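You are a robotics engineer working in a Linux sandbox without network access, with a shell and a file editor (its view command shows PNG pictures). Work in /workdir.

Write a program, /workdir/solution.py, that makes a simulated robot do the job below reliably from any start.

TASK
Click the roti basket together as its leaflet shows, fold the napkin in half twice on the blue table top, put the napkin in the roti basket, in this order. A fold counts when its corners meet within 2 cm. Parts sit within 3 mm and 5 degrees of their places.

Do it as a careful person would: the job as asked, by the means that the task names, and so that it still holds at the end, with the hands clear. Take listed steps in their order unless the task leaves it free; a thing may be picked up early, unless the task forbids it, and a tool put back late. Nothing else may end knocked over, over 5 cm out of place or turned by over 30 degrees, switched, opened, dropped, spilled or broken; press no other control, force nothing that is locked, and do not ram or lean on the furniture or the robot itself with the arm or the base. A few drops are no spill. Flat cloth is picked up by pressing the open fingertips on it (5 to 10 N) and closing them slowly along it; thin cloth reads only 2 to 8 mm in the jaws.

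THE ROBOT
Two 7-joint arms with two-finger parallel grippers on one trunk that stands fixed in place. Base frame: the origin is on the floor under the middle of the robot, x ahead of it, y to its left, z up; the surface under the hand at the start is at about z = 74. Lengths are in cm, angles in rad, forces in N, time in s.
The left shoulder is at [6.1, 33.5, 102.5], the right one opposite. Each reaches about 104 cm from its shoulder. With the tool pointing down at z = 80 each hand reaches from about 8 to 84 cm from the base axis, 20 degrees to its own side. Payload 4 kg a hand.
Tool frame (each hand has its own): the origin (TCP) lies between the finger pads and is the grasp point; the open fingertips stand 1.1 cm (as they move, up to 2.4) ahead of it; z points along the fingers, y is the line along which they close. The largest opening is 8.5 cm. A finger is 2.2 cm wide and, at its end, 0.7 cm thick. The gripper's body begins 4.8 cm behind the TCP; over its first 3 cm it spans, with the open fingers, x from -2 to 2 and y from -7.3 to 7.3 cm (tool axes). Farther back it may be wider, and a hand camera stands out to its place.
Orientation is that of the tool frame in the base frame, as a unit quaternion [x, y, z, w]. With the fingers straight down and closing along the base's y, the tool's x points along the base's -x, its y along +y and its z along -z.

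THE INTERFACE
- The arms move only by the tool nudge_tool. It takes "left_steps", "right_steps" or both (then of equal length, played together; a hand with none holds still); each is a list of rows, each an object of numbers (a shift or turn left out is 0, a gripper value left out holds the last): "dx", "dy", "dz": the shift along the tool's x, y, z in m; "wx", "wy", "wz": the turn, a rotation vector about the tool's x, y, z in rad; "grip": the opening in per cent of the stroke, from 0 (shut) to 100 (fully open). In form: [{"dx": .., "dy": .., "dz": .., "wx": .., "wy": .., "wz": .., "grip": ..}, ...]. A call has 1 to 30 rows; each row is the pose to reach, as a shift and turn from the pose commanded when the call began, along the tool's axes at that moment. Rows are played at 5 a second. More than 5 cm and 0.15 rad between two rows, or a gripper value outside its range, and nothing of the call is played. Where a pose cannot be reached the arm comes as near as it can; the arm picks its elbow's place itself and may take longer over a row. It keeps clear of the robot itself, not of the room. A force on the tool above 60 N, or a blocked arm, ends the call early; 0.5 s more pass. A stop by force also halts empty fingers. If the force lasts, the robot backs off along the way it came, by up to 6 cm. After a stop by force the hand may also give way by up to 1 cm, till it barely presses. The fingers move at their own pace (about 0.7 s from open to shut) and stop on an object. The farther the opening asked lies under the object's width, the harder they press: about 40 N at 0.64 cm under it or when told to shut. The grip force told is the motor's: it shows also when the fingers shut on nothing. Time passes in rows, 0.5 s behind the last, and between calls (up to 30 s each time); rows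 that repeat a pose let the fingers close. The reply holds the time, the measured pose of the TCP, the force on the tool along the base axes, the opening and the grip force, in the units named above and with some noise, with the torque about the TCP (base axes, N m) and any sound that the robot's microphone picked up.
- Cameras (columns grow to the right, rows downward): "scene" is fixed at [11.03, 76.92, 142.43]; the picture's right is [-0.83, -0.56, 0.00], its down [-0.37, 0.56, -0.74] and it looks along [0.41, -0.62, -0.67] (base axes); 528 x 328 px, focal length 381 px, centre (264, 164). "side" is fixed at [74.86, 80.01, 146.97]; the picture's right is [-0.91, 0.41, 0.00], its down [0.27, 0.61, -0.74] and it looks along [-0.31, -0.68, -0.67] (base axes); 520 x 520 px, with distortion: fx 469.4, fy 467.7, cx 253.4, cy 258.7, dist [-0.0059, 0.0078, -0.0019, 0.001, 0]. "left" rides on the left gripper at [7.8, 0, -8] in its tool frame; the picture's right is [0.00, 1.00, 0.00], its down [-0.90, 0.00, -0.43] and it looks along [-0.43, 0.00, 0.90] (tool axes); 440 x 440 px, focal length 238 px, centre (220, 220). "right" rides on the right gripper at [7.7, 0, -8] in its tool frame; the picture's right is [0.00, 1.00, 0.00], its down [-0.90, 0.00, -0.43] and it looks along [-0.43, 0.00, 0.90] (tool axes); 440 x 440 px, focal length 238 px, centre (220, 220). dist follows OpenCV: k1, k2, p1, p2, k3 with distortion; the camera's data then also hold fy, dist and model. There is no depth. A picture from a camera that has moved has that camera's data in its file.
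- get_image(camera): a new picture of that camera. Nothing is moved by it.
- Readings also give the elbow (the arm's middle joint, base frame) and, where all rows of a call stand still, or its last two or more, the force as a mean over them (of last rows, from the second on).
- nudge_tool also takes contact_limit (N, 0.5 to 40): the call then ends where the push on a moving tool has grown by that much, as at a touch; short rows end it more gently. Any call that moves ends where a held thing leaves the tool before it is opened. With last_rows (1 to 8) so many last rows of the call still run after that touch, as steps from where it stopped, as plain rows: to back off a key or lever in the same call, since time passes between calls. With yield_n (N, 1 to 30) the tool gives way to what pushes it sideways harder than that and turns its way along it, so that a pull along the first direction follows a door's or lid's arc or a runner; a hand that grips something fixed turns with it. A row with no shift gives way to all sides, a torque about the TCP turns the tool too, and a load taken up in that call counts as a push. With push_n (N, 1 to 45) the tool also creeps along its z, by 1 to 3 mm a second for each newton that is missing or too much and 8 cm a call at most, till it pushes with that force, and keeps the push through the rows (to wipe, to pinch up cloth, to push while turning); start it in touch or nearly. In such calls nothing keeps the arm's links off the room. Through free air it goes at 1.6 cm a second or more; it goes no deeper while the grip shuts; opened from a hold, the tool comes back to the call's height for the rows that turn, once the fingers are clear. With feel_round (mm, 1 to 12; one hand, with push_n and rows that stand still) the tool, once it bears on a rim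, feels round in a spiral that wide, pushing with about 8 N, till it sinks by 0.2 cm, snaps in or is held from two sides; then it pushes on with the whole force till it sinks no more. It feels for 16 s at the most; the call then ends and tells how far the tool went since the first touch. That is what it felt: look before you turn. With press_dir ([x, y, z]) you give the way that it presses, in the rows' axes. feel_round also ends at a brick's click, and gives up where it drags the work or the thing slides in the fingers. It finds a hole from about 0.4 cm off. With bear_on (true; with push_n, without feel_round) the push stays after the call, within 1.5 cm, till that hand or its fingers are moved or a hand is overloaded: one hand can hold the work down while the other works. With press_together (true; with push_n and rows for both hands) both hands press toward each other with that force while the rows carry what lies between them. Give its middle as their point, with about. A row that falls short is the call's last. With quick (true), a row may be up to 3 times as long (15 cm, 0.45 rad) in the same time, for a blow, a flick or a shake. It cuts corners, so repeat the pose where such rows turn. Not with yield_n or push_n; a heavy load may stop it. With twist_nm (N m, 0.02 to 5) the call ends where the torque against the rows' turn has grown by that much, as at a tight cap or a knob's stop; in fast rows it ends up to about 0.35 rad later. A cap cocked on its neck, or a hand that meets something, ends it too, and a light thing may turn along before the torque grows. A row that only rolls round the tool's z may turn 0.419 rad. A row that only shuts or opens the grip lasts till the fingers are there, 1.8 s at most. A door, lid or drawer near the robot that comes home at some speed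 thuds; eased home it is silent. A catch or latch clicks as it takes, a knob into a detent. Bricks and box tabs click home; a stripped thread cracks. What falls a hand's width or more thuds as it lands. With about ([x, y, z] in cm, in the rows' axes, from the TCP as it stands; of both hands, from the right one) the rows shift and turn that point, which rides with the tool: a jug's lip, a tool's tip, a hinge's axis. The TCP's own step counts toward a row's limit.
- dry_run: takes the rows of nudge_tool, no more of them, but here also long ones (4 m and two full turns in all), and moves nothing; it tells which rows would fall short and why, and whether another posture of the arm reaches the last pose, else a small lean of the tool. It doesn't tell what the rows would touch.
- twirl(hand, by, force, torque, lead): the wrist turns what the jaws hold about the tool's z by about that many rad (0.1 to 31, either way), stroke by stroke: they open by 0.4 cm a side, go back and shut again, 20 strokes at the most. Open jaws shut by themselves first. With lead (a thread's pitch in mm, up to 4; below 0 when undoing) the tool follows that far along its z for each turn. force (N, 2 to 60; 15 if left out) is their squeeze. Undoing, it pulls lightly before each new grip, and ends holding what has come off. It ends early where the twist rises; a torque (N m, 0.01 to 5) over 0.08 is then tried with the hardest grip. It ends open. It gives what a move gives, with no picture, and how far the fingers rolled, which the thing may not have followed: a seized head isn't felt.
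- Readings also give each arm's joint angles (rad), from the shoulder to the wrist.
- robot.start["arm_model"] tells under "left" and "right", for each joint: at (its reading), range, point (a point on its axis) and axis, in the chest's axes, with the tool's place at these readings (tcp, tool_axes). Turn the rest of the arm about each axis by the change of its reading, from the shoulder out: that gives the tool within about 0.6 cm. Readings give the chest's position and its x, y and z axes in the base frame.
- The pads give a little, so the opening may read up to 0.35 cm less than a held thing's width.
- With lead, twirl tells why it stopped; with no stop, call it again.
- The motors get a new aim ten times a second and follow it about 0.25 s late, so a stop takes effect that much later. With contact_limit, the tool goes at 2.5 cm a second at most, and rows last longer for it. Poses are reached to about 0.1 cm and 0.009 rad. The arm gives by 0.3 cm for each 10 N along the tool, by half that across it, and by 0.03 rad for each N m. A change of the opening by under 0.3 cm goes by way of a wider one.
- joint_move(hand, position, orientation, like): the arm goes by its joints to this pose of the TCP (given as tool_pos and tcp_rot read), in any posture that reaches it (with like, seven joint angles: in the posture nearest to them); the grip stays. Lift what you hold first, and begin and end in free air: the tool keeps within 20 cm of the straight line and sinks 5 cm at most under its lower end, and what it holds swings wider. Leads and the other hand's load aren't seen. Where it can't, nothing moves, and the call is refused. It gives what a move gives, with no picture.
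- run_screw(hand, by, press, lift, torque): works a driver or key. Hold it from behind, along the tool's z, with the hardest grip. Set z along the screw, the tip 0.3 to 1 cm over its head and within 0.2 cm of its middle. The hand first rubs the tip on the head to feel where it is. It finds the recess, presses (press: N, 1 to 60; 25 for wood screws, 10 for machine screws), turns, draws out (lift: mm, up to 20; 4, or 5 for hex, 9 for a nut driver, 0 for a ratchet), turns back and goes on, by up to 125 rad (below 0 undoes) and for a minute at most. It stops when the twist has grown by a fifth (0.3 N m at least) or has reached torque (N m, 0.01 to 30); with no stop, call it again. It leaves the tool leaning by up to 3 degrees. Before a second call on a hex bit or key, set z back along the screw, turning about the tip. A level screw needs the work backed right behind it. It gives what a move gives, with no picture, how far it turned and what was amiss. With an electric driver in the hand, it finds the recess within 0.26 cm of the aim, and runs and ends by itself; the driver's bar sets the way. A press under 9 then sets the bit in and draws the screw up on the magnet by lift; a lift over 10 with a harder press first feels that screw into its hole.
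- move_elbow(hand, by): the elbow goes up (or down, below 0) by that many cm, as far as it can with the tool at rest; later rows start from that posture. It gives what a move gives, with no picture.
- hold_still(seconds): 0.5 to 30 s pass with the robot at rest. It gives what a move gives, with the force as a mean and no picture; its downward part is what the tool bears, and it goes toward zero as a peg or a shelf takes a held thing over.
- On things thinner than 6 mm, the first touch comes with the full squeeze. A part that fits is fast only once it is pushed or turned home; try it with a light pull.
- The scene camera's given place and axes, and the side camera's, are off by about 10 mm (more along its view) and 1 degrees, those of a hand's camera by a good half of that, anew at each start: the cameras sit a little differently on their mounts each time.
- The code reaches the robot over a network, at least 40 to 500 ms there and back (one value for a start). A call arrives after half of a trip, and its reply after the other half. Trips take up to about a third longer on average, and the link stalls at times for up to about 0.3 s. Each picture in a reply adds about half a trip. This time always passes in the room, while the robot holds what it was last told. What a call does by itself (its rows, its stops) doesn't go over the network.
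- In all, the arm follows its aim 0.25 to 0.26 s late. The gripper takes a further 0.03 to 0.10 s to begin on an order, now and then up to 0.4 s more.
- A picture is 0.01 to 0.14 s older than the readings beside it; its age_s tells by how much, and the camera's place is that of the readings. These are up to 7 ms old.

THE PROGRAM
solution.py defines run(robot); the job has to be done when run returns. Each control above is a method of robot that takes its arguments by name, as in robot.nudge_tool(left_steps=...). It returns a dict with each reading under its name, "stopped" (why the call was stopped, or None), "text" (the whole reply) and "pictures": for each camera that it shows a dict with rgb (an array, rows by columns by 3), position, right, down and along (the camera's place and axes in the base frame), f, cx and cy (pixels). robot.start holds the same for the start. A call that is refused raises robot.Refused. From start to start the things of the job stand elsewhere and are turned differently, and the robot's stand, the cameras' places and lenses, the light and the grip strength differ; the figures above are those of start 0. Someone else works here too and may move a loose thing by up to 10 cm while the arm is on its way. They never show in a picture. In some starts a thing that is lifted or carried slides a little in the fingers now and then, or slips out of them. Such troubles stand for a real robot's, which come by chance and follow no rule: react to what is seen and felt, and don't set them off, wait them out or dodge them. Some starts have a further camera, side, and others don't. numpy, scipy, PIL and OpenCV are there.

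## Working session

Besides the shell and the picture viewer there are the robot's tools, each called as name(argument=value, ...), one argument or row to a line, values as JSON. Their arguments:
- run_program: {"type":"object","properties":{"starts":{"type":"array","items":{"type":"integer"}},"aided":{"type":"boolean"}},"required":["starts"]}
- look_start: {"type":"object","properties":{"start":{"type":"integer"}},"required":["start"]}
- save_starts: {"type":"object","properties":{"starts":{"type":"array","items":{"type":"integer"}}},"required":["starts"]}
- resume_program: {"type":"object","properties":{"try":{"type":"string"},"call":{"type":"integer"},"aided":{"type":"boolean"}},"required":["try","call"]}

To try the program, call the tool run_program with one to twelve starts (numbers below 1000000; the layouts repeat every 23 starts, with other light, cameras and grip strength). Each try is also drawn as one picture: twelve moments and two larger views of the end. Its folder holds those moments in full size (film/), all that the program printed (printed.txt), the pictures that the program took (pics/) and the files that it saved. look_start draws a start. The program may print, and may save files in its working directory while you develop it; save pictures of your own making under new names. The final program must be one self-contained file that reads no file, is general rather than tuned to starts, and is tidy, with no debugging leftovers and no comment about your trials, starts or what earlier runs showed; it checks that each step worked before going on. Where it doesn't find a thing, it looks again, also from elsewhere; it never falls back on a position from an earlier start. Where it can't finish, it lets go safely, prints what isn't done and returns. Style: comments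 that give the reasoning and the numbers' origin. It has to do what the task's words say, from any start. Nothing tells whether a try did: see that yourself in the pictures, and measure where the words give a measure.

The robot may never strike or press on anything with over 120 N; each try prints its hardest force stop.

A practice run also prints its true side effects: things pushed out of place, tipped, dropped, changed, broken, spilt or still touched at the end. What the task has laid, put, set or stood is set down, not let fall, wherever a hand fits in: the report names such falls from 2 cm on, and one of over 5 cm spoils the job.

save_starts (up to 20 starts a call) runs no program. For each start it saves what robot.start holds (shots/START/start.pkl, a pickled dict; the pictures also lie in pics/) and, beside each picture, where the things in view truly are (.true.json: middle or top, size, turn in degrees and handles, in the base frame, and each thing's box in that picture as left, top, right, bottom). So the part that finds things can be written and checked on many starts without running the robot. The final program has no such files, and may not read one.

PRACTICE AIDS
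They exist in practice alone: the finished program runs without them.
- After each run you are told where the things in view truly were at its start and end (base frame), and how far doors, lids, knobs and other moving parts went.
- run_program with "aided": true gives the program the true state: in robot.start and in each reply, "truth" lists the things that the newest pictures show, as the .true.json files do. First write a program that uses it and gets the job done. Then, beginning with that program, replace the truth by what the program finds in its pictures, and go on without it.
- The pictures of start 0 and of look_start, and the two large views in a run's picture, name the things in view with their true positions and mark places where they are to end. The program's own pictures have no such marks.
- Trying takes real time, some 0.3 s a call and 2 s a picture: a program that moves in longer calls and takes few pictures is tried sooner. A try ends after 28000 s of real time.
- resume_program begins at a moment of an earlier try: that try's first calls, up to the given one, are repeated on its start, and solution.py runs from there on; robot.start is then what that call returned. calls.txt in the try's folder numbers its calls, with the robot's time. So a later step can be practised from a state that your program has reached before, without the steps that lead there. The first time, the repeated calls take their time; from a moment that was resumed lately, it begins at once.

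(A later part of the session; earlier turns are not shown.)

run_program(
  starts=[5,28,51,74,97,120,143,166,189,212,235,258],
  aided=true,
)

```text
start 5: the program ran to its end; ended at 152 s after 56 calls; force stops 0; side effects: none; picture: runs/022_start5/film.png
truly, at the start (base frame, cm): roti basket middle [50.5, -26.1, 76.2], turned -97.0 degrees; steam grid middle [44.1, 32.6, 74.8], turned -93.0 degrees; steam grid middle [46.0, 51.4, 74.8], turned 115.0 degrees; basket handle middle [63.0, 43.8, 77.2], turned -90.0 degrees; rim trim middle [33.7, -25.5, 74.6], turned -94.0 degrees; basket handle middle [63.0, 36.8, 77.2], turned -90.0 degrees; rim trim middle [73.1, -18.4, 74.6], turned 63.0 degrees; napkin middle [52.6, 7.2, 74.0], its own corners [[36.2, 22.2, 74.1], [37.6, -8.0, 74.1], [68.0, -7.3, 74.2], [66.6, 23.0, 74.1]], 100% lying open; blue table top top [65.0, 3.3, 74.0], turned -90.0 degrees; roti basket top [50.5, -26.1, 75.2], turned -97.0 degrees; roti basket leaflet middle [83.1, 13.9, 87.3], turned -92.0 degrees
truly, at the end (base frame, cm): roti basket middle [50.5, -26.1, 76.2], turned -97.0 degrees; steam grid middle [44.6, 36.3, 74.8], turned -102.0 degrees; steam grid middle [46.0, 51.4, 74.8], turned 115.0 degrees; basket handle middle [63.0, 43.8, 77.2], turned -90.0 degrees; rim trim middle [33.7, -25.5, 74.6], turned -94.0 degrees; basket handle middle [63.0, 36.8, 77.2], turned -90.0 degrees; rim trim middle [73.1, -18.4, 74.6], turned 63.0 degrees; napkin middle [43.3, 14.6, 74.8], its own corners [[51.6, 16.1, 74.2], [50.2, 23.6, 74.2], [50.1, 22.0, 74.1], [49.8, 17.3, 74.1]], 27% lying open; blue table top top [65.0, 3.3, 74.0], turned -90.0 degrees; roti basket top [50.5, -26.1, 75.2], turned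 -97.0 degrees; roti basket leaflet middle [83.1, 13.9, 87.3], turned -92.0 degrees

start 28: the program ran to its end; ended at 146 s after 56 calls; force stops 0; side effects: none; picture: runs/022_start28/film.png
truly, at the start (base frame, cm): roti basket middle [50.5, -26.1, 76.2], turned -97.0 degrees; steam grid middle [44.1, 32.6, 74.8], turned -93.0 degrees; steam grid middle [46.0, 51.4, 74.8], turned 115.0 degrees; basket handle middle [63.0, 43.8, 77.2], turned -90.0 degrees; rim trim middle [33.7, -25.5, 74.6], turned -94.0 degrees; basket handle middle [63.0, 36.8, 77.2], turned -90.0 degrees; rim trim middle [73.1, -18.4, 74.6], turned 63.0 degrees; napkin middle [52.6, 7.2, 74.0], its own corners [[36.2, 22.2, 74.1], [37.6, -8.0, 74.1], [68.0, -7.3, 74.2], [66.6, 23.0, 74.1]], 100% lying open; blue table top top [65.0, 3.3, 74.0], turned -90.0 degrees; roti basket top [50.5, -26.1, 75.2], turned -97.0 degrees
truly, at the end (base frame, cm): roti basket middle [50.5, -26.1, 76.2], turned -97.0 degrees; steam grid middle [44.1, 33.0, 74.8], turned -93.0 degrees; steam grid middle [46.0, 51.4, 74.8], turned 115.0 degrees; basket handle middle [63.0, 43.8, 77.2], turned -90.0 degrees; rim trim middle [33.7, -25.5, 74.6], turned -94.0 degrees; basket handle middle [63.0, 36.8, 77.2], turned -90.0 degrees; rim trim middle [73.1, -18.4, 74.6], turned 63.0 degrees; napkin middle [46.7, 8.9, 74.8], its own corners [[51.1, 17.7, 74.1], [53.9, 15.7, 74.9], [54.2, 15.7, 74.1], [55.1, 12.7, 74.1]], 26% lying open; blue table top top [65.0, 3.3, 74.0], turned -90.0 degrees; roti basket top [50.5, -26.1, 75.2], turned -97.0 degrees; roti basket leaflet middle [83.1, 13.9, 87.3], turned -92.0 degrees

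start 51: the program ran to its end; ended at 152 s after 57 calls; force stops 0; side effects: none; picture: runs/022_start51/film.png
truly, at the start (base frame, cm): roti basket middle [50.4, -26.1, 76.2], turned -97.0 degrees; steam grid middle [44.1, 32.6, 74.8], turned -93.0 degrees; steam grid middle [46.0, 51.3, 74.8], turned 115.0 degrees; basket handle middle [63.0, 43.7, 77.2], turned -90.0 degrees; rim trim middle [33.7, -25.5, 74.6], turned -94.0 degrees; basket handle middle [63.0, 36.8, 77.2], turned -90.0 degrees; rim trim middle [73.1, -18.4, 74.6], turned 63.0 degrees; napkin middle [52.6, 7.2, 74.0], its own corners [[36.3, 22.2, 74.1], [37.6, -8.1, 74.1], [68.0, -7.3, 74.2], [66.6, 22.9, 74.1]], 100% lying open; blue table top top [65.0, 3.3, 74.0], turned -90.0 degrees; roti basket top [50.4, -26.1, 75.2], turned -97.0 degrees; roti basket leaflet middle [83.1, 13.9, 87.3], turned -92.0 degrees
truly, at the end (base frame, cm): roti basket middle [50.4, -26.1, 76.2], turned -97.0 degrees; steam grid middle [44.4, 33.8, 74.8], turned -95.0 degrees; steam grid middle [46.0, 51.3, 74.8], turned 115.0 degrees; basket handle middle [63.0, 43.7, 77.2], turned -90.0 degrees; rim trim middle [33.7, -25.5, 74.6], turned -94.0 degrees; basket handle middle [63.0, 36.8, 77.2], turned -90.0 degrees; rim trim middle [73.1, -18.4, 74.6], turned 63.0 degrees; napkin middle [45.8, 6.8, 74.7], its own corners [[56.1, 9.4, 74.1], [45.3, 6.9, 75.4], [55.4, 9.0, 74.2], [54.4, 9.6, 74.2]], 24% lying open; blue table top top [65.0, 3.3, 74.0], turned -90.0 degrees; roti basket leaflet middle [83.1, 13.9, 87.3], turned -92.0 degrees

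start 74: the program ran to its end; ended at 152 s after 56 calls; force stops 0; side effects: none; picture: runs/022_start74/film.png
truly, at the start (base frame, cm): roti basket middle [50.5, -26.1, 76.2], turned -97.0 degrees; steam grid middle [44.1, 32.6, 74.8], turned -93.0 degrees; steam grid middle [46.0, 51.4, 74.8], turned 115.0 degrees; basket handle middle [63.0, 43.8, 77.2], turned -90.0 degrees; rim trim middle [33.7, -25.5, 74.6], turned -94.0 degrees; basket handle middle [63.0, 36.8, 77.2], turned -90.0 degrees; rim trim middle [73.1, -18.4, 74.6], turned 63.0 degrees; napkin middle [52.6, 7.2, 74.0], its own corners [[36.2, 22.2, 74.1], [37.6, -8.0, 74.1], [68.0, -7.3, 74.2], [66.6, 23.0, 74.1]], 100% lying open; blue table top top [65.0, 3.3, 74.0], turned -90.0 degrees; roti basket top [50.5, -26.1, 75.2], turned -97.0 degrees; roti basket leaflet middle [83.1, 13.9, 87.3], turned -92.0 degrees
truly, at the end (base frame, cm): roti basket middle [50.5, -26.1, 76.2], turned -97.0 degrees; steam grid middle [44.9, 35.7, 74.8], turned -102.0 degrees; steam grid middle [46.0, 51.4, 74.8], turned 115.0 degrees; basket handle middle [63.0, 43.8, 77.2], turned -90.0 degrees; rim trim middle [33.7, -25.5, 74.6], turned -94.0 degrees; basket handle middle [63.0, 36.8, 77.2], turned -90.0 degrees; rim trim middle [73.1, -18.4, 74.6], turned 63.0 degrees; napkin middle [44.3, 10.1, 74.8], its own corners [[50.1, 18.6, 74.1], [53.1, 14.2, 75.2], [54.5, 13.2, 74.1], [52.3, 13.9, 74.1]], 26% lying open; blue table top top [65.0, 3.3, 74.0], turned -90.0 degrees; roti basket top [50.5, -26.1, 75.2], turned -97.0 degrees; roti basket leaflet middle [83.1, 13.9, 87.3], turned -92.0 degrees

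start 97: the program ran to its end; ended at 147 s after 56 calls; force stops 0; side effects: none; picture: runs/022_start97/film.png
truly, at the start (base frame, cm): roti basket middle [50.5, -26.1, 76.2], turned -97.0 degrees; steam grid middle [44.1, 32.6, 74.8], turned -93.0 degrees; steam grid middle [46.0, 51.4, 74.8], turned 115.0 degrees; basket handle middle [63.0, 43.8, 77.2], turned -90.0 degrees; rim trim middle [33.7, -25.5, 74.6], turned -94.0 degrees; basket handle middle [63.0, 36.8, 77.2], turned -90.0 degrees; rim trim middle [73.1, -18.4, 74.6], turned 63.0 degrees; napkin middle [52.6, 7.2, 74.0], its own corners [[36.2, 22.2, 74.1], [37.6, -8.0, 74.1], [68.0, -7.3, 74.2], [66.6, 23.0, 74.1]], 100% lying open; blue table top top [65.0, 3.3, 74.0], turned -90.0 degrees; roti basket top [50.5, -26.1, 75.2], turned -97.0 degrees; roti basket leaflet middle [83.1, 13.9, 87.3], turned -92.0 degrees
truly, at the end (base frame, cm): roti basket middle [50.5, -26.1, 76.2], turned -97.0 degrees; steam grid middle [44.1, 32.8, 74.8], turned -94.0 degrees; steam grid middle [46.0, 51.4, 74.8], turned 115.0 degrees; basket handle middle [63.0, 43.8, 77.2], turned -90.0 degrees; rim trim middle [33.7, -25.5, 74.6], turned -94.0 degrees; basket handle middle [63.0, 36.8, 77.2], turned -90.0 degrees; rim trim middle [73.1, -18.4, 74.6], turned 63.0 degrees; napkin middle [43.7, 8.2, 75.3], its own corners [[40.3, 5.1, 74.1], [42.2, 7.8, 77.7], [54.6, 13.8, 74.1], [41.2, 6.6, 74.1]], 23% lying open; blue table top top [65.0, 3.3, 74.0], turned -90.0 degrees; roti basket top [50.5, -26.1, 75.2], turned -97.0 degrees; roti basket leaflet middle [83.1, 13.9, 87.3], turned -92.0 degrees

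start 120: the program ran to its end; ended at 160 s after 56 calls; force stops 0; side effects: none; picture: runs/022_start120/film.png
truly, at the start (base frame, cm): roti basket middle [50.5, -26.1, 76.2], turned -97.0 degrees; steam grid middle [44.1, 32.6, 74.8], turned -93.0 degrees; steam grid middle [46.0, 51.4, 74.8], turned 115.0 degrees; basket handle middle [63.0, 43.8, 77.2], turned -90.0 degrees; rim trim middle [33.7, -25.5, 74.6], turned -94.0 degrees; basket handle middle [63.0, 36.8, 77.2], turned -90.0 degrees; rim trim middle [73.1, -18.4, 74.6], turned 63.0 degrees; napkin middle [52.6, 7.2, 74.0], its own corners [[36.2, 22.2, 74.1], [37.6, -8.0, 74.1], [68.0, -7.3, 74.2], [66.6, 23.0, 74.1]], 100% lying open; blue table top top [65.0, 3.3, 74.0], turned -90.0 degrees; roti basket top [50.5, -26.1, 75.2], turned -97.0 degrees; roti basket leaflet middle [83.1, 13.9, 87.3], turned -92.0 degrees
truly, at the end (base frame, cm): roti basket middle [50.5, -26.1, 76.2], turned -97.0 degrees; steam grid middle [46.4, 34.5, 74.8], turned -97.0 degrees; steam grid middle [46.0, 51.4, 74.8], turned 115.0 degrees; basket handle middle [63.0, 43.8, 77.2], turned -90.0 degrees; rim trim middle [33.7, -25.5, 74.6], turned -94.0 degrees; basket handle middle [63.0, 36.8, 77.2], turned -90.0 degrees; rim trim middle [73.1, -18.4, 74.6], turned 63.0 degrees; napkin middle [44.9, 8.8, 74.9], its own corners [[52.0, 15.0, 74.1], [50.8, 17.4, 74.1], [54.1, 11.7, 74.1], [52.1, 14.8, 74.2]], 23% lying open; blue table top top [65.0, 3.3, 74.0], turned -90.0 degrees; roti basket leaflet middle [83.1, 13.9, 87.3], turned -92.0 degrees

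start 143: the program ran to its end; ended at 150 s after 56 calls; force stops 0; side effects: none; picture: runs/022_start143/film.png
truly, at the start (base frame, cm): roti basket middle [50.5, -26.1, 76.2], turned -97.0 degrees; steam grid middle [44.1, 32.6, 74.8], turned -93.0 degrees; steam grid middle [46.0, 51.4, 74.8], turned 115.0 degrees; basket handle middle [63.0, 43.8, 77.2], turned -90.0 degrees; rim trim middle [33.7, -25.5, 74.6], turned -94.0 degrees; basket handle middle [63.0, 36.8, 77.2], turned -90.0 degrees; rim trim middle [73.1, -18.4, 74.6], turned 63.0 degrees; napkin middle [52.6, 7.2, 74.0], its own corners [[36.2, 22.2, 74.1], [37.6, -8.0, 74.1], [68.0, -7.3, 74.2], [66.6, 23.0, 74.1]], 100% lying open; blue table top top [65.0, 3.3, 74.0], turned -90.0 degrees; roti basket top [50.5, -26.1, 75.2], turned -97.0 degrees; roti basket leaflet middle [83.1, 13.9, 87.3], turned -92.0 degrees
truly, at the end (base frame, cm): roti basket middle [50.5, -26.1, 76.2], turned -97.0 degrees; steam grid middle [45.2, 36.7, 74.8], turned -102.0 degrees; steam grid middle [46.0, 51.4, 74.8], turned 115.0 degrees; basket handle middle [63.0, 43.8, 77.2], turned -90.0 degrees; rim trim middle [33.7, -25.5, 74.6], turned -94.0 degrees; basket handle middle [63.0, 36.8, 77.2], turned -90.0 degrees; rim trim middle [73.1, -18.4, 74.6], turned 63.0 degrees; napkin middle [42.9, 9.5, 75.5], its own corners [[48.0, 21.9, 74.1], [43.6, 7.7, 77.8], [49.5, 6.8, 74.2], [54.1, 12.7, 74.5]], 29% lying open; blue table top top [65.0, 3.3, 74.0], turned -90.0 degrees; roti basket top [50.5, -26.1, 75.2], turned -97.0 degrees; roti basket leaflet middle [83.1, 13.9, 87.3], turned -92.0 degrees

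start 166: the program ran to its end; ended at 153 s after 56 calls; force stops 0; side effects: none; picture: runs/022_start166/film.png
truly, at the start (base frame, cm): roti basket middle [50.4, -26.1, 76.2], turned -97.0 degrees; steam grid middle [44.1, 32.6, 74.8], turned -93.0 degrees; steam grid middle [46.0, 51.3, 74.8], turned 115.0 degrees; basket handle middle [63.0, 43.7, 77.2], turned -90.0 degrees; rim trim middle [33.7, -25.5, 74.6], turned -94.0 degrees; basket handle middle [63.0, 36.8, 77.2], turned -90.0 degrees; rim trim middle [73.1, -18.4, 74.6], turned 63.0 degrees; napkin middle [52.6, 7.2, 74.0], its own corners [[36.3, 22.2, 74.1], [37.6, -8.1, 74.1], [68.0, -7.3, 74.2], [66.6, 22.9, 74.1]], 100% lying open; blue table top top [65.0, 3.3, 74.0], turned -90.0 degrees; roti basket top [50.4, -26.1, 75.2], turned -97.0 degrees; roti basket leaflet middle [83.1, 13.9, 87.3], turned -92.0 degrees
truly, at the end (base frame, cm): roti basket middle [50.4, -26.1, 76.2], turned -97.0 degrees; steam grid middle [44.1, 33.0, 74.8], turned -95.0 degrees; steam grid middle [46.0, 51.3, 74.8], turned 115.0 degrees; basket handle middle [63.0, 43.7, 77.2], turned -90.0 degrees; rim trim middle [33.7, -25.5, 74.6], turned -94.0 degrees; basket handle middle [63.0, 36.8, 77.2], turned -90.0 degrees; rim trim middle [73.1, -18.4, 74.6], turned 63.0 degrees; napkin middle [44.0, 7.8, 75.2], its own corners [[43.2, 13.8, 74.1], [46.2, 7.3, 75.5], [55.0, 10.7, 74.1], [42.5, 13.5, 74.2]], 23% lying open; blue table top top [65.0, 3.3, 74.0], turned -90.0 degrees; roti basket top [50.4, -26.1, 75.2], turned -97.0 degrees; roti basket leaflet middle [83.1, 13.9, 87.3], turned -92.0 degrees

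start 189: the program ran to its end; ended at 171 s after 56 calls; force stops 0; side effects: none; picture: runs/022_start189/film.png
truly, at the start (base frame, cm): roti basket middle [50.4, -26.1, 76.2], turned -97.0 degrees; steam grid middle [44.1, 32.6, 74.8], turned -93.0 degrees; steam grid middle [46.0, 51.3, 74.8], turned 115.0 degrees; basket handle middle [63.0, 43.7, 77.2], turned -90.0 degrees; rim trim middle [33.7, -25.5, 74.6], turned -94.0 degrees; basket handle middle [63.0, 36.8, 77.2], turned -90.0 degrees; rim trim middle [73.1, -18.4, 74.6], turned 63.0 degrees; napkin middle [52.6, 7.2, 74.0], its own corners [[36.3, 22.2, 74.1], [37.6, -8.1, 74.1], [68.0, -7.3, 74.2], [66.6, 22.9, 74.1]], 100% lying open; blue table top top [65.0, 3.3, 74.0], turned -90.0 degrees; roti basket top [50.4, -26.1, 75.2], turned -97.0 degrees
truly, at the end (base frame, cm): roti basket middle [50.4, -26.1, 76.2], turned -97.0 degrees; steam grid middle [44.1, 32.6, 74.8], turned -93.0 degrees; steam grid middle [46.0, 51.3, 74.8], turned 115.0 degrees; basket handle middle [63.0, 43.7, 77.2], turned -90.0 degrees; rim trim middle [33.7, -25.5, 74.6], turned -94.0 degrees; basket handle middle [63.0, 36.8, 77.2], turned -90.0 degrees; rim trim middle [73.1, -18.4, 74.6], turned 63.0 degrees; napkin middle [47.2, 4.7, 74.8], its own corners [[50.8, 12.3, 74.1], [56.1, 9.2, 74.1], [54.9, 11.6, 74.1], [53.8, 11.5, 74.1]], 27% lying open; blue table top top [65.0, 3.3, 74.0], turned -90.0 degrees; roti basket top [50.4, -26.1, 75.2], turned -97.0 degrees; roti basket leaflet middle [83.1, 13.9, 87.3], turned -92.0 degrees

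start 212: the program ran to its end; ended at 162 s after 56 calls; force stops 0; side effects: none; picture: runs/022_start212/film.png
truly, at the start (base frame, cm): roti basket middle [50.5, -26.1, 76.2], turned -97.0 degrees; steam grid middle [44.1, 32.6, 74.8], turned -93.0 degrees; steam grid middle [46.0, 51.4, 74.8], turned 115.0 degrees; basket handle middle [63.0, 43.8, 77.2], turned -90.0 degrees; rim trim middle [33.7, -25.5, 74.6], turned -94.0 degrees; basket handle middle [63.0, 36.8, 77.2], turned -90.0 degrees; rim trim middle [73.1, -18.4, 74.6], turned 63.0 degrees; napkin middle [52.6, 7.2, 74.0], its own corners [[36.2, 22.2, 74.1], [37.6, -8.0, 74.1], [68.0, -7.3, 74.2], [66.6, 23.0, 74.1]], 100% lying open; blue table top top [65.0, 3.3, 74.0], turned -90.0 degrees; roti basket top [50.5, -26.1, 75.2], turned -97.0 degrees; roti basket leaflet middle [83.1, 13.9, 87.3], turned -92.0 degrees
truly, at the end (base frame, cm): roti basket middle [50.5, -26.1, 76.2], turned -97.0 degrees; steam grid middle [44.3, 33.3, 74.8], turned -95.0 degrees; steam grid middle [46.0, 51.4, 74.8], turned 115.0 degrees; basket handle middle [63.0, 43.8, 77.2], turned -90.0 degrees; rim trim middle [33.7, -25.5, 74.6], turned -94.0 degrees; basket handle middle [63.0, 36.8, 77.2], turned -90.0 degrees; rim trim middle [73.1, -18.4, 74.6], turned 63.0 degrees; napkin middle [44.0, 8.3, 75.2], its own corners [[46.7, 15.9, 74.1], [41.2, 7.2, 76.7], [55.9, 9.9, 75.1], [46.6, 17.0, 74.2]], 25% lying open; blue table top top [65.0, 3.3, 74.0], turned -90.0 degrees; roti basket top [50.5, -26.1, 75.2], turned -97.0 degrees; roti basket leaflet middle [83.1, 13.9, 87.3], turned -92.0 degrees

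start 235: the program ran to its end; ended at 142 s after 56 calls; force stops 0; side effects: none; picture: runs/022_start235/film.png
truly, at the start (base frame, cm): roti basket middle [50.5, -26.1, 76.2], turned -97.0 degrees; steam grid middle [44.1, 32.6, 74.8], turned -93.0 degrees; steam grid middle [46.0, 51.4, 74.8], turned 115.0 degrees; basket handle middle [63.0, 43.8, 77.2], turned -90.0 degrees; rim trim middle [33.7, -25.5, 74.6], turned -94.0 degrees; basket handle middle [63.0, 36.8, 77.2], turned -90.0 degrees; rim trim middle [73.1, -18.4, 74.6], turned 63.0 degrees; napkin middle [52.6, 7.2, 74.0], its own corners [[36.2, 22.2, 74.1], [37.6, -8.0, 74.1], [68.0, -7.3, 74.2], [66.6, 23.0, 74.1]], 100% lying open; blue table top top [65.0, 3.3, 74.0], turned -90.0 degrees; roti basket top [50.5, -26.1, 75.2], turned -97.0 degrees
truly, at the end (base frame, cm): roti basket middle [50.5, -26.1, 76.2], turned -97.0 degrees; steam grid middle [44.1, 32.6, 74.8], turned -93.0 degrees; steam grid middle [46.0, 51.4, 74.8], turned 115.0 degrees; basket handle middle [63.0, 43.8, 77.2], turned -90.0 degrees; rim trim middle [33.7, -25.5, 74.6], turned -94.0 degrees; basket handle middle [63.0, 36.8, 77.2], turned -90.0 degrees; rim trim middle [73.1, -18.4, 74.6], turned 63.0 degrees; napkin middle [46.0, 6.1, 74.9], its own corners [[52.2, 13.9, 74.1], [54.1, 10.4, 74.5], [55.8, 8.7, 74.1], [55.8, 6.5, 74.1]], 24% lying open; blue table top top [65.0, 3.3, 74.0], turned -90.0 degrees; roti basket top [50.5, -26.1, 75.2], turned -97.0 degrees; roti basket leaflet middle [83.1, 13.9, 87.3], turned -92.0 degrees

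start 258: the program ran to its end; ended at 148 s after 56 calls; force stops 0; side effects: none; picture: runs/022_start258/film.png
truly, at the start (base frame, cm): roti basket middle [50.5, -26.1, 76.2], turned -97.0 degrees; steam grid middle [44.1, 32.6, 74.8], turned -93.0 degrees; steam grid middle [46.0, 51.4, 74.8], turned 115.0 degrees; basket handle middle [63.0, 43.8, 77.2], turned -90.0 degrees; rim trim middle [33.7, -25.5, 74.6], turned -94.0 degrees; basket handle middle [63.0, 36.8, 77.2], turned -90.0 degrees; rim trim middle [73.1, -18.4, 74.6], turned 63.0 degrees; napkin middle [52.6, 7.2, 74.0], its own corners [[36.2, 22.2, 74.1], [37.6, -8.0, 74.1], [68.0, -7.3, 74.2], [66.6, 23.0, 74.1]], 100% lying open; blue table top top [65.0, 3.3, 74.0], turned -90.0 degrees; roti basket top [50.5, -26.1, 75.2], turned -97.0 degrees; roti basket leaflet middle [83.1, 13.9, 87.3], turned -92.0 degrees
truly, at the end (base frame, cm): roti basket middle [50.5, -26.1, 76.2], turned -97.0 degrees; steam grid middle [44.1, 35.7, 74.8], turned -94.0 degrees; steam grid middle [46.0, 51.4, 74.8], turned 115.0 degrees; basket handle middle [63.0, 43.8, 77.2], turned -90.0 degrees; rim trim middle [33.7, -25.5, 74.6], turned -94.0 degrees; basket handle middle [63.0, 36.8, 77.2], turned -90.0 degrees; rim trim middle [73.1, -18.4, 74.6], turned 63.0 degrees; napkin middle [46.2, 12.3, 74.7], its own corners [[54.3, 19.9, 74.2], [43.8, 7.1, 74.4], [52.9, 7.0, 74.5], [53.5, 20.3, 74.1]], 33% lying open; blue table top top [65.0, 3.3, 74.0], turned -90.0 degrees; roti basket top [50.5, -26.1, 75.2], turned -97.0 degrees; roti basket leaflet middle [83.1, 13.9, 87.3], turned -92.0 degrees
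```

```bash
cd /workdir && python cl.py 022 | cut -c1-640
```

```text
 0 rel 0 st 0 | f1 0.8 | pin2 (0.4 1.1 4.1 0.4) | laid2 14.4 | f2a **13.2** x(0.6 -10.0 -2.0) y(0.0 -7.8 -3.1) top 76.8 | f2b **12.1** x(0.6 -11.2 -0.2) y(0.0 -1.4 3.6) top 76.9 | f2c **11.9** x(0.6 -11.3 0.0) y(-0.1 -0.2 3.6) top 77.5 | note b 4.5 | pin3 (1.6 2.4 0.6 1.9) | laid3drag 11.9 | hang3 z(3.1 1.3 0.0 3.0) 6.3 | laid3 8.3 | f3 **7.6** x(1.8 0.4 0.3) y(-1.2 6.3 4.7) top 77.5 0.18 0.58 1.01 0.3
 1 rel 1 st 0 | f1 0.6 | pin2 (0.4 1.2 4.3 0.6) | laid2 8.1 | f2a **5.8** x(0.4 -1.5 -1.5) y(0.5 -4.4 -4.0) top 77.4 | f2b **2.9** x(0.5 -1.2 -1.8) y(0.0 -0.1 1.2) top 76.7 | f2c **4.4** x(0.6 -1.8 -1.2) y(0.0 2.8 2.7) top 76.8 | note b 4.5 | pin3 (0.1 0.6 0.6 0.3) | laid3drag 3.5 | hang3 z(0.0 3.1 2.6 5.5) 6.4 | laid3 6.5 | f3 **6.4** x(-4.0 -1.2 -0.9) y(5.0 3.0 3.0) top 77.1 0.18 0.36 0.76 0.64
 2 rel 2 st 0 | f1 0.6 | pin2 (0.4 0.8 3.0 0.4) | laid2 13.1 | f2a **13.1** x(0.4 -5.6 -1.0) y(0.4 -11.2 0.4) top 77.0 | f2b **12.6** x(0.5 -8.3 -0.8) y(0.3 -8.7 0.7) top 76.8 | f2c **11.0** x(0.5 -9.2 -0.3) y(0.1 -5.0 0.6) top 76.9 | note b 5.5 | pin3 (0.8 4.0 0.5 1.0) | laid3drag 10.9 | hang3 z(0.2 4.8 1.0 0.0) 11.1 | laid3 11.0 | f3 **11.2** x(1.7 -9.1 1.0) y(-0.2 -2.7 -0.6) top 77.0 0.2 1.11 0.37 0.42
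 3 rel 3 st 0 | f1 0.6 | pin2 (0.3 1.0 4.3 0.4) | laid2 7.5 | f2a **2.9** x(0.3 -1.6 -0.7) y(0.4 -1.8 0.1) top 76.9 | f2b **2.4** x(0.5 -1.4 -0.7) y(0.3 0.1 0.6) top 76.6 | f2c **2.4** x(0.5 -1.3 -0.3) y(0.1 1.1 1.3) top 76.3 | note b 5.5 | pin3 (0.8 0.6 0.6 0.5) | laid3drag 1.9 | hang3 z(0.0 7.0 8.1 5.2) 9.7 | laid3 7.1 | f3 **7.0** x(-2.2 0.8 2.2) y(4.7 0.3 -0.7) top 77.6 0.2 0.29 0.15 0.31
 4 rel 0 st 1 | f1 0.6 | pin2 (0.5 1.3 4.3 0.6) | laid2 17.6 | f2a **16.2** x(0.5 -13.5 -1.4) y(0.1 -7.8 1.7) top 76.7 | f2b **14.8** x(0.5 -14.1 -0.8) y(0.0 -2.1 3.0) top 76.8 | f2c **14.6** x(0.5 -14.1 -0.5) y(-0.1 -0.8 3.5) top 76.8 | note b 4.5 | pin3 (0.5 1.3 0.1 1.1) | laid3drag 14.2 | hang3 z(0.0 9.8 5.8 0.4) 15.5 | laid3 16.6 | f3 **16.7** x(-0.9 1.0 13.4) y(-1.5 1.2 7.2) top 77.9 0.21 0.26 0.83 0.22
 5 rel 1 st 1 | f1 0.6 | pin2 (0.6 0.8 4.2 0.6) | laid2 11.6 | f2a **12.0** x(0.3 -7.2 -1.5) y(0.4 -8.9 -3.3) top 77.2 | f2b **10.7** x(0.4 -8.3 -1.7) y(0.4 -5.9 1.1) top 77.1 | f2c **5.7** x(0.5 -3.2 -0.9) y(0.3 4.5 2.0) top 77.4 | note b 4.5 | pin3 (0.3 0.3 0.1 0.2) | laid3drag 4.6 | hang3 z(0.0 1.3 6.7 1.9) 7.5 | laid3 7.1 | f3 **6.6** x(-0.1 -1.3 2.0) y(0.2 2.6 -3.1) top 77.9 0.21 0.27 0.24 0.32
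 6 rel 2 st 1 | f1 0.6 | pin2 (0.4 1.1 4.3 0.5) | laid2 12.8 | f2a **13.1** x(0.5 -10.2 -4.2) y(-0.1 -7.6 -5.1) top 84.3 | f2b **13.6** x(0.5 -11.6 -5.5) y(-0.2 -6.4 -6.1) top 84.4 | f2c **12.4** x(0.5 -10.8 -4.9) y(-0.3 -5.3 -8.2) top 84.4 | note b 5.5 | pin3 (2.2 3.2 5.7 0.7) | laid3drag 13.8 | hang3 z(0.0 16.4 13.8 10.8) 16.9 | laid3 13.8 | f3 **15.3** x(-6.1 -10.5 -4.6) y(9.2 -5.0 -5.9) top 80.1 0.21 0.62 0.28 0.37
 7 rel 3 st 1 | f1 0.6 | pin2 (0.5 1.6 4.3 0.4) | laid2 13.1 | f2a **12.5** x(0.4 -6.9 -0.7) y(0.3 -9.8 -0.2) top 77.0 | f2b **11.8** x(0.5 -9.4 -0.1) y(0.1 -5.7 1.5) top 77.0 | f2c **10.2** x(0.6 -9.5 0.0) y(0.1 -1.1 2.0) top 77.3 | note b 5.5 | pin3 (0.3 0.8 0.2 0.4) | laid3drag 9.6 | hang3 z(0.0 10.3 11.4 1.0) 17.2 | laid3 13.5 | f3 **12.8** x(0.7 3.7 12.5) y(0.3 -6.2 -2.8) top 78.0 0.26 0.78 0.24 0.58
 8 rel 0 st 2 | f1 0.6 | pin2 (0.4 1.1 4.3 0.7) | laid2 14.8 | f2a **13.8** x(0.3 -8.9 -1.5) y(0.5 -9.7 0.5) top 76.5 | f2b **13.8** x(0.3 -9.0 -1.4) y(0.5 -9.6 0.7) top 76.4 | f2c **13.3** x(0.3 -8.6 -1.4) y(0.5 -9.4 0.8) top 76.4 | note b 4.5 | pin3 (1.0 1.3 1.2 1.1) | laid3drag 13.2 | hang3 z(0.0 5.8 2.8 2.7) 9.4 | laid3 6.4 | f3 **6.1** x(-3.0 2.3 1.1) y(0.8 -2.3 0.1) top 77.3 0.28 0.36 0.41 0.34
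 9 rel 1 st 2 | f1 2.1 | pin2 (0.1 2.2 4.2 0.1) | laid2 16.3 | f2a **16.9** x(0.2 -11.1 -0.4) y(-0.1 -12.5 -2.1) top 76.8 | f2b **16.0** x(0.2 -12.0 0.1) y(-0.1 -10.4 -1.5) top 76.6 | f2c **15.1** x(0.1 -13.3 1.1) y(-0.2 -6.5 -2.1) top 77.1 | note b 4.5 | pin3 (1.1 2.4 0.7 0.9) | laid3drag 14.9 | hang3 z(0.0 12.2 8.6 0.0) 15.6 | laid3 14.9 | f3 **15.0** x(0.1 -5.4 9.3) y(-1.1 -9.8 -7.1) top 77.9 0.2 0.34 0.3 0.29
 10 rel 2 st 2 | f1 0.6 | pin2 (0.5 1.3 4.4 0.5) | laid2 7.6 | f2a **5.8** x(0.6 -3.4 -1.5) y(0.2 -2.0 -0.9) top 77.7 | f2b **2.4** x(0.6 -1.7 -0.2) y(0.1 0.3 0.7) top 77.0 | f2c **2.4** x(0.6 -1.7 -0.2) y(0.1 0.3 0.7) top 77.0 | note b 5.5 | pin3 (0.7 0.8 0.8 0.6) | laid3drag 2.6 | hang3 z(0.0 7.3 8.4 10.2) 12.6 | laid3 8.1 | f3 **8.2** x(-3.6 -1.7 0.0) y(7.4 3.9 2.2) top 77.6 0.19 0.28 0.21 0.26
 11 rel 3 st 2 | f1 0.7 | pin2 (1.4 3.0 4.4 1.9) | laid2 5.9 | f2a **13.1** x(0.6 -6.7 -2.7) y(0.3 -3.9 -6.0) top 85.1 | f2b **16.4** x(0.7 -9.5 -3.3) y(0.1 -7.1 -11.6) top 84.9 | f2c **16.9** x(0.7 -10.9 -2.8) y(-0.2 -10.5 -12.9) top 84.7 | note b 5.5 | pin3 (1.0 2.0 1.3 0.8) | laid3drag 16.4 | hang3 z(0.1 11.6 9.1 0.0) 16.5 | laid3 16.5 | f3 **16.6** x(0.8 -9.7 -0.6) y(-0.4 -13.2 -13.3) top 77.0 0.23 0.34 0.23 0.2
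```

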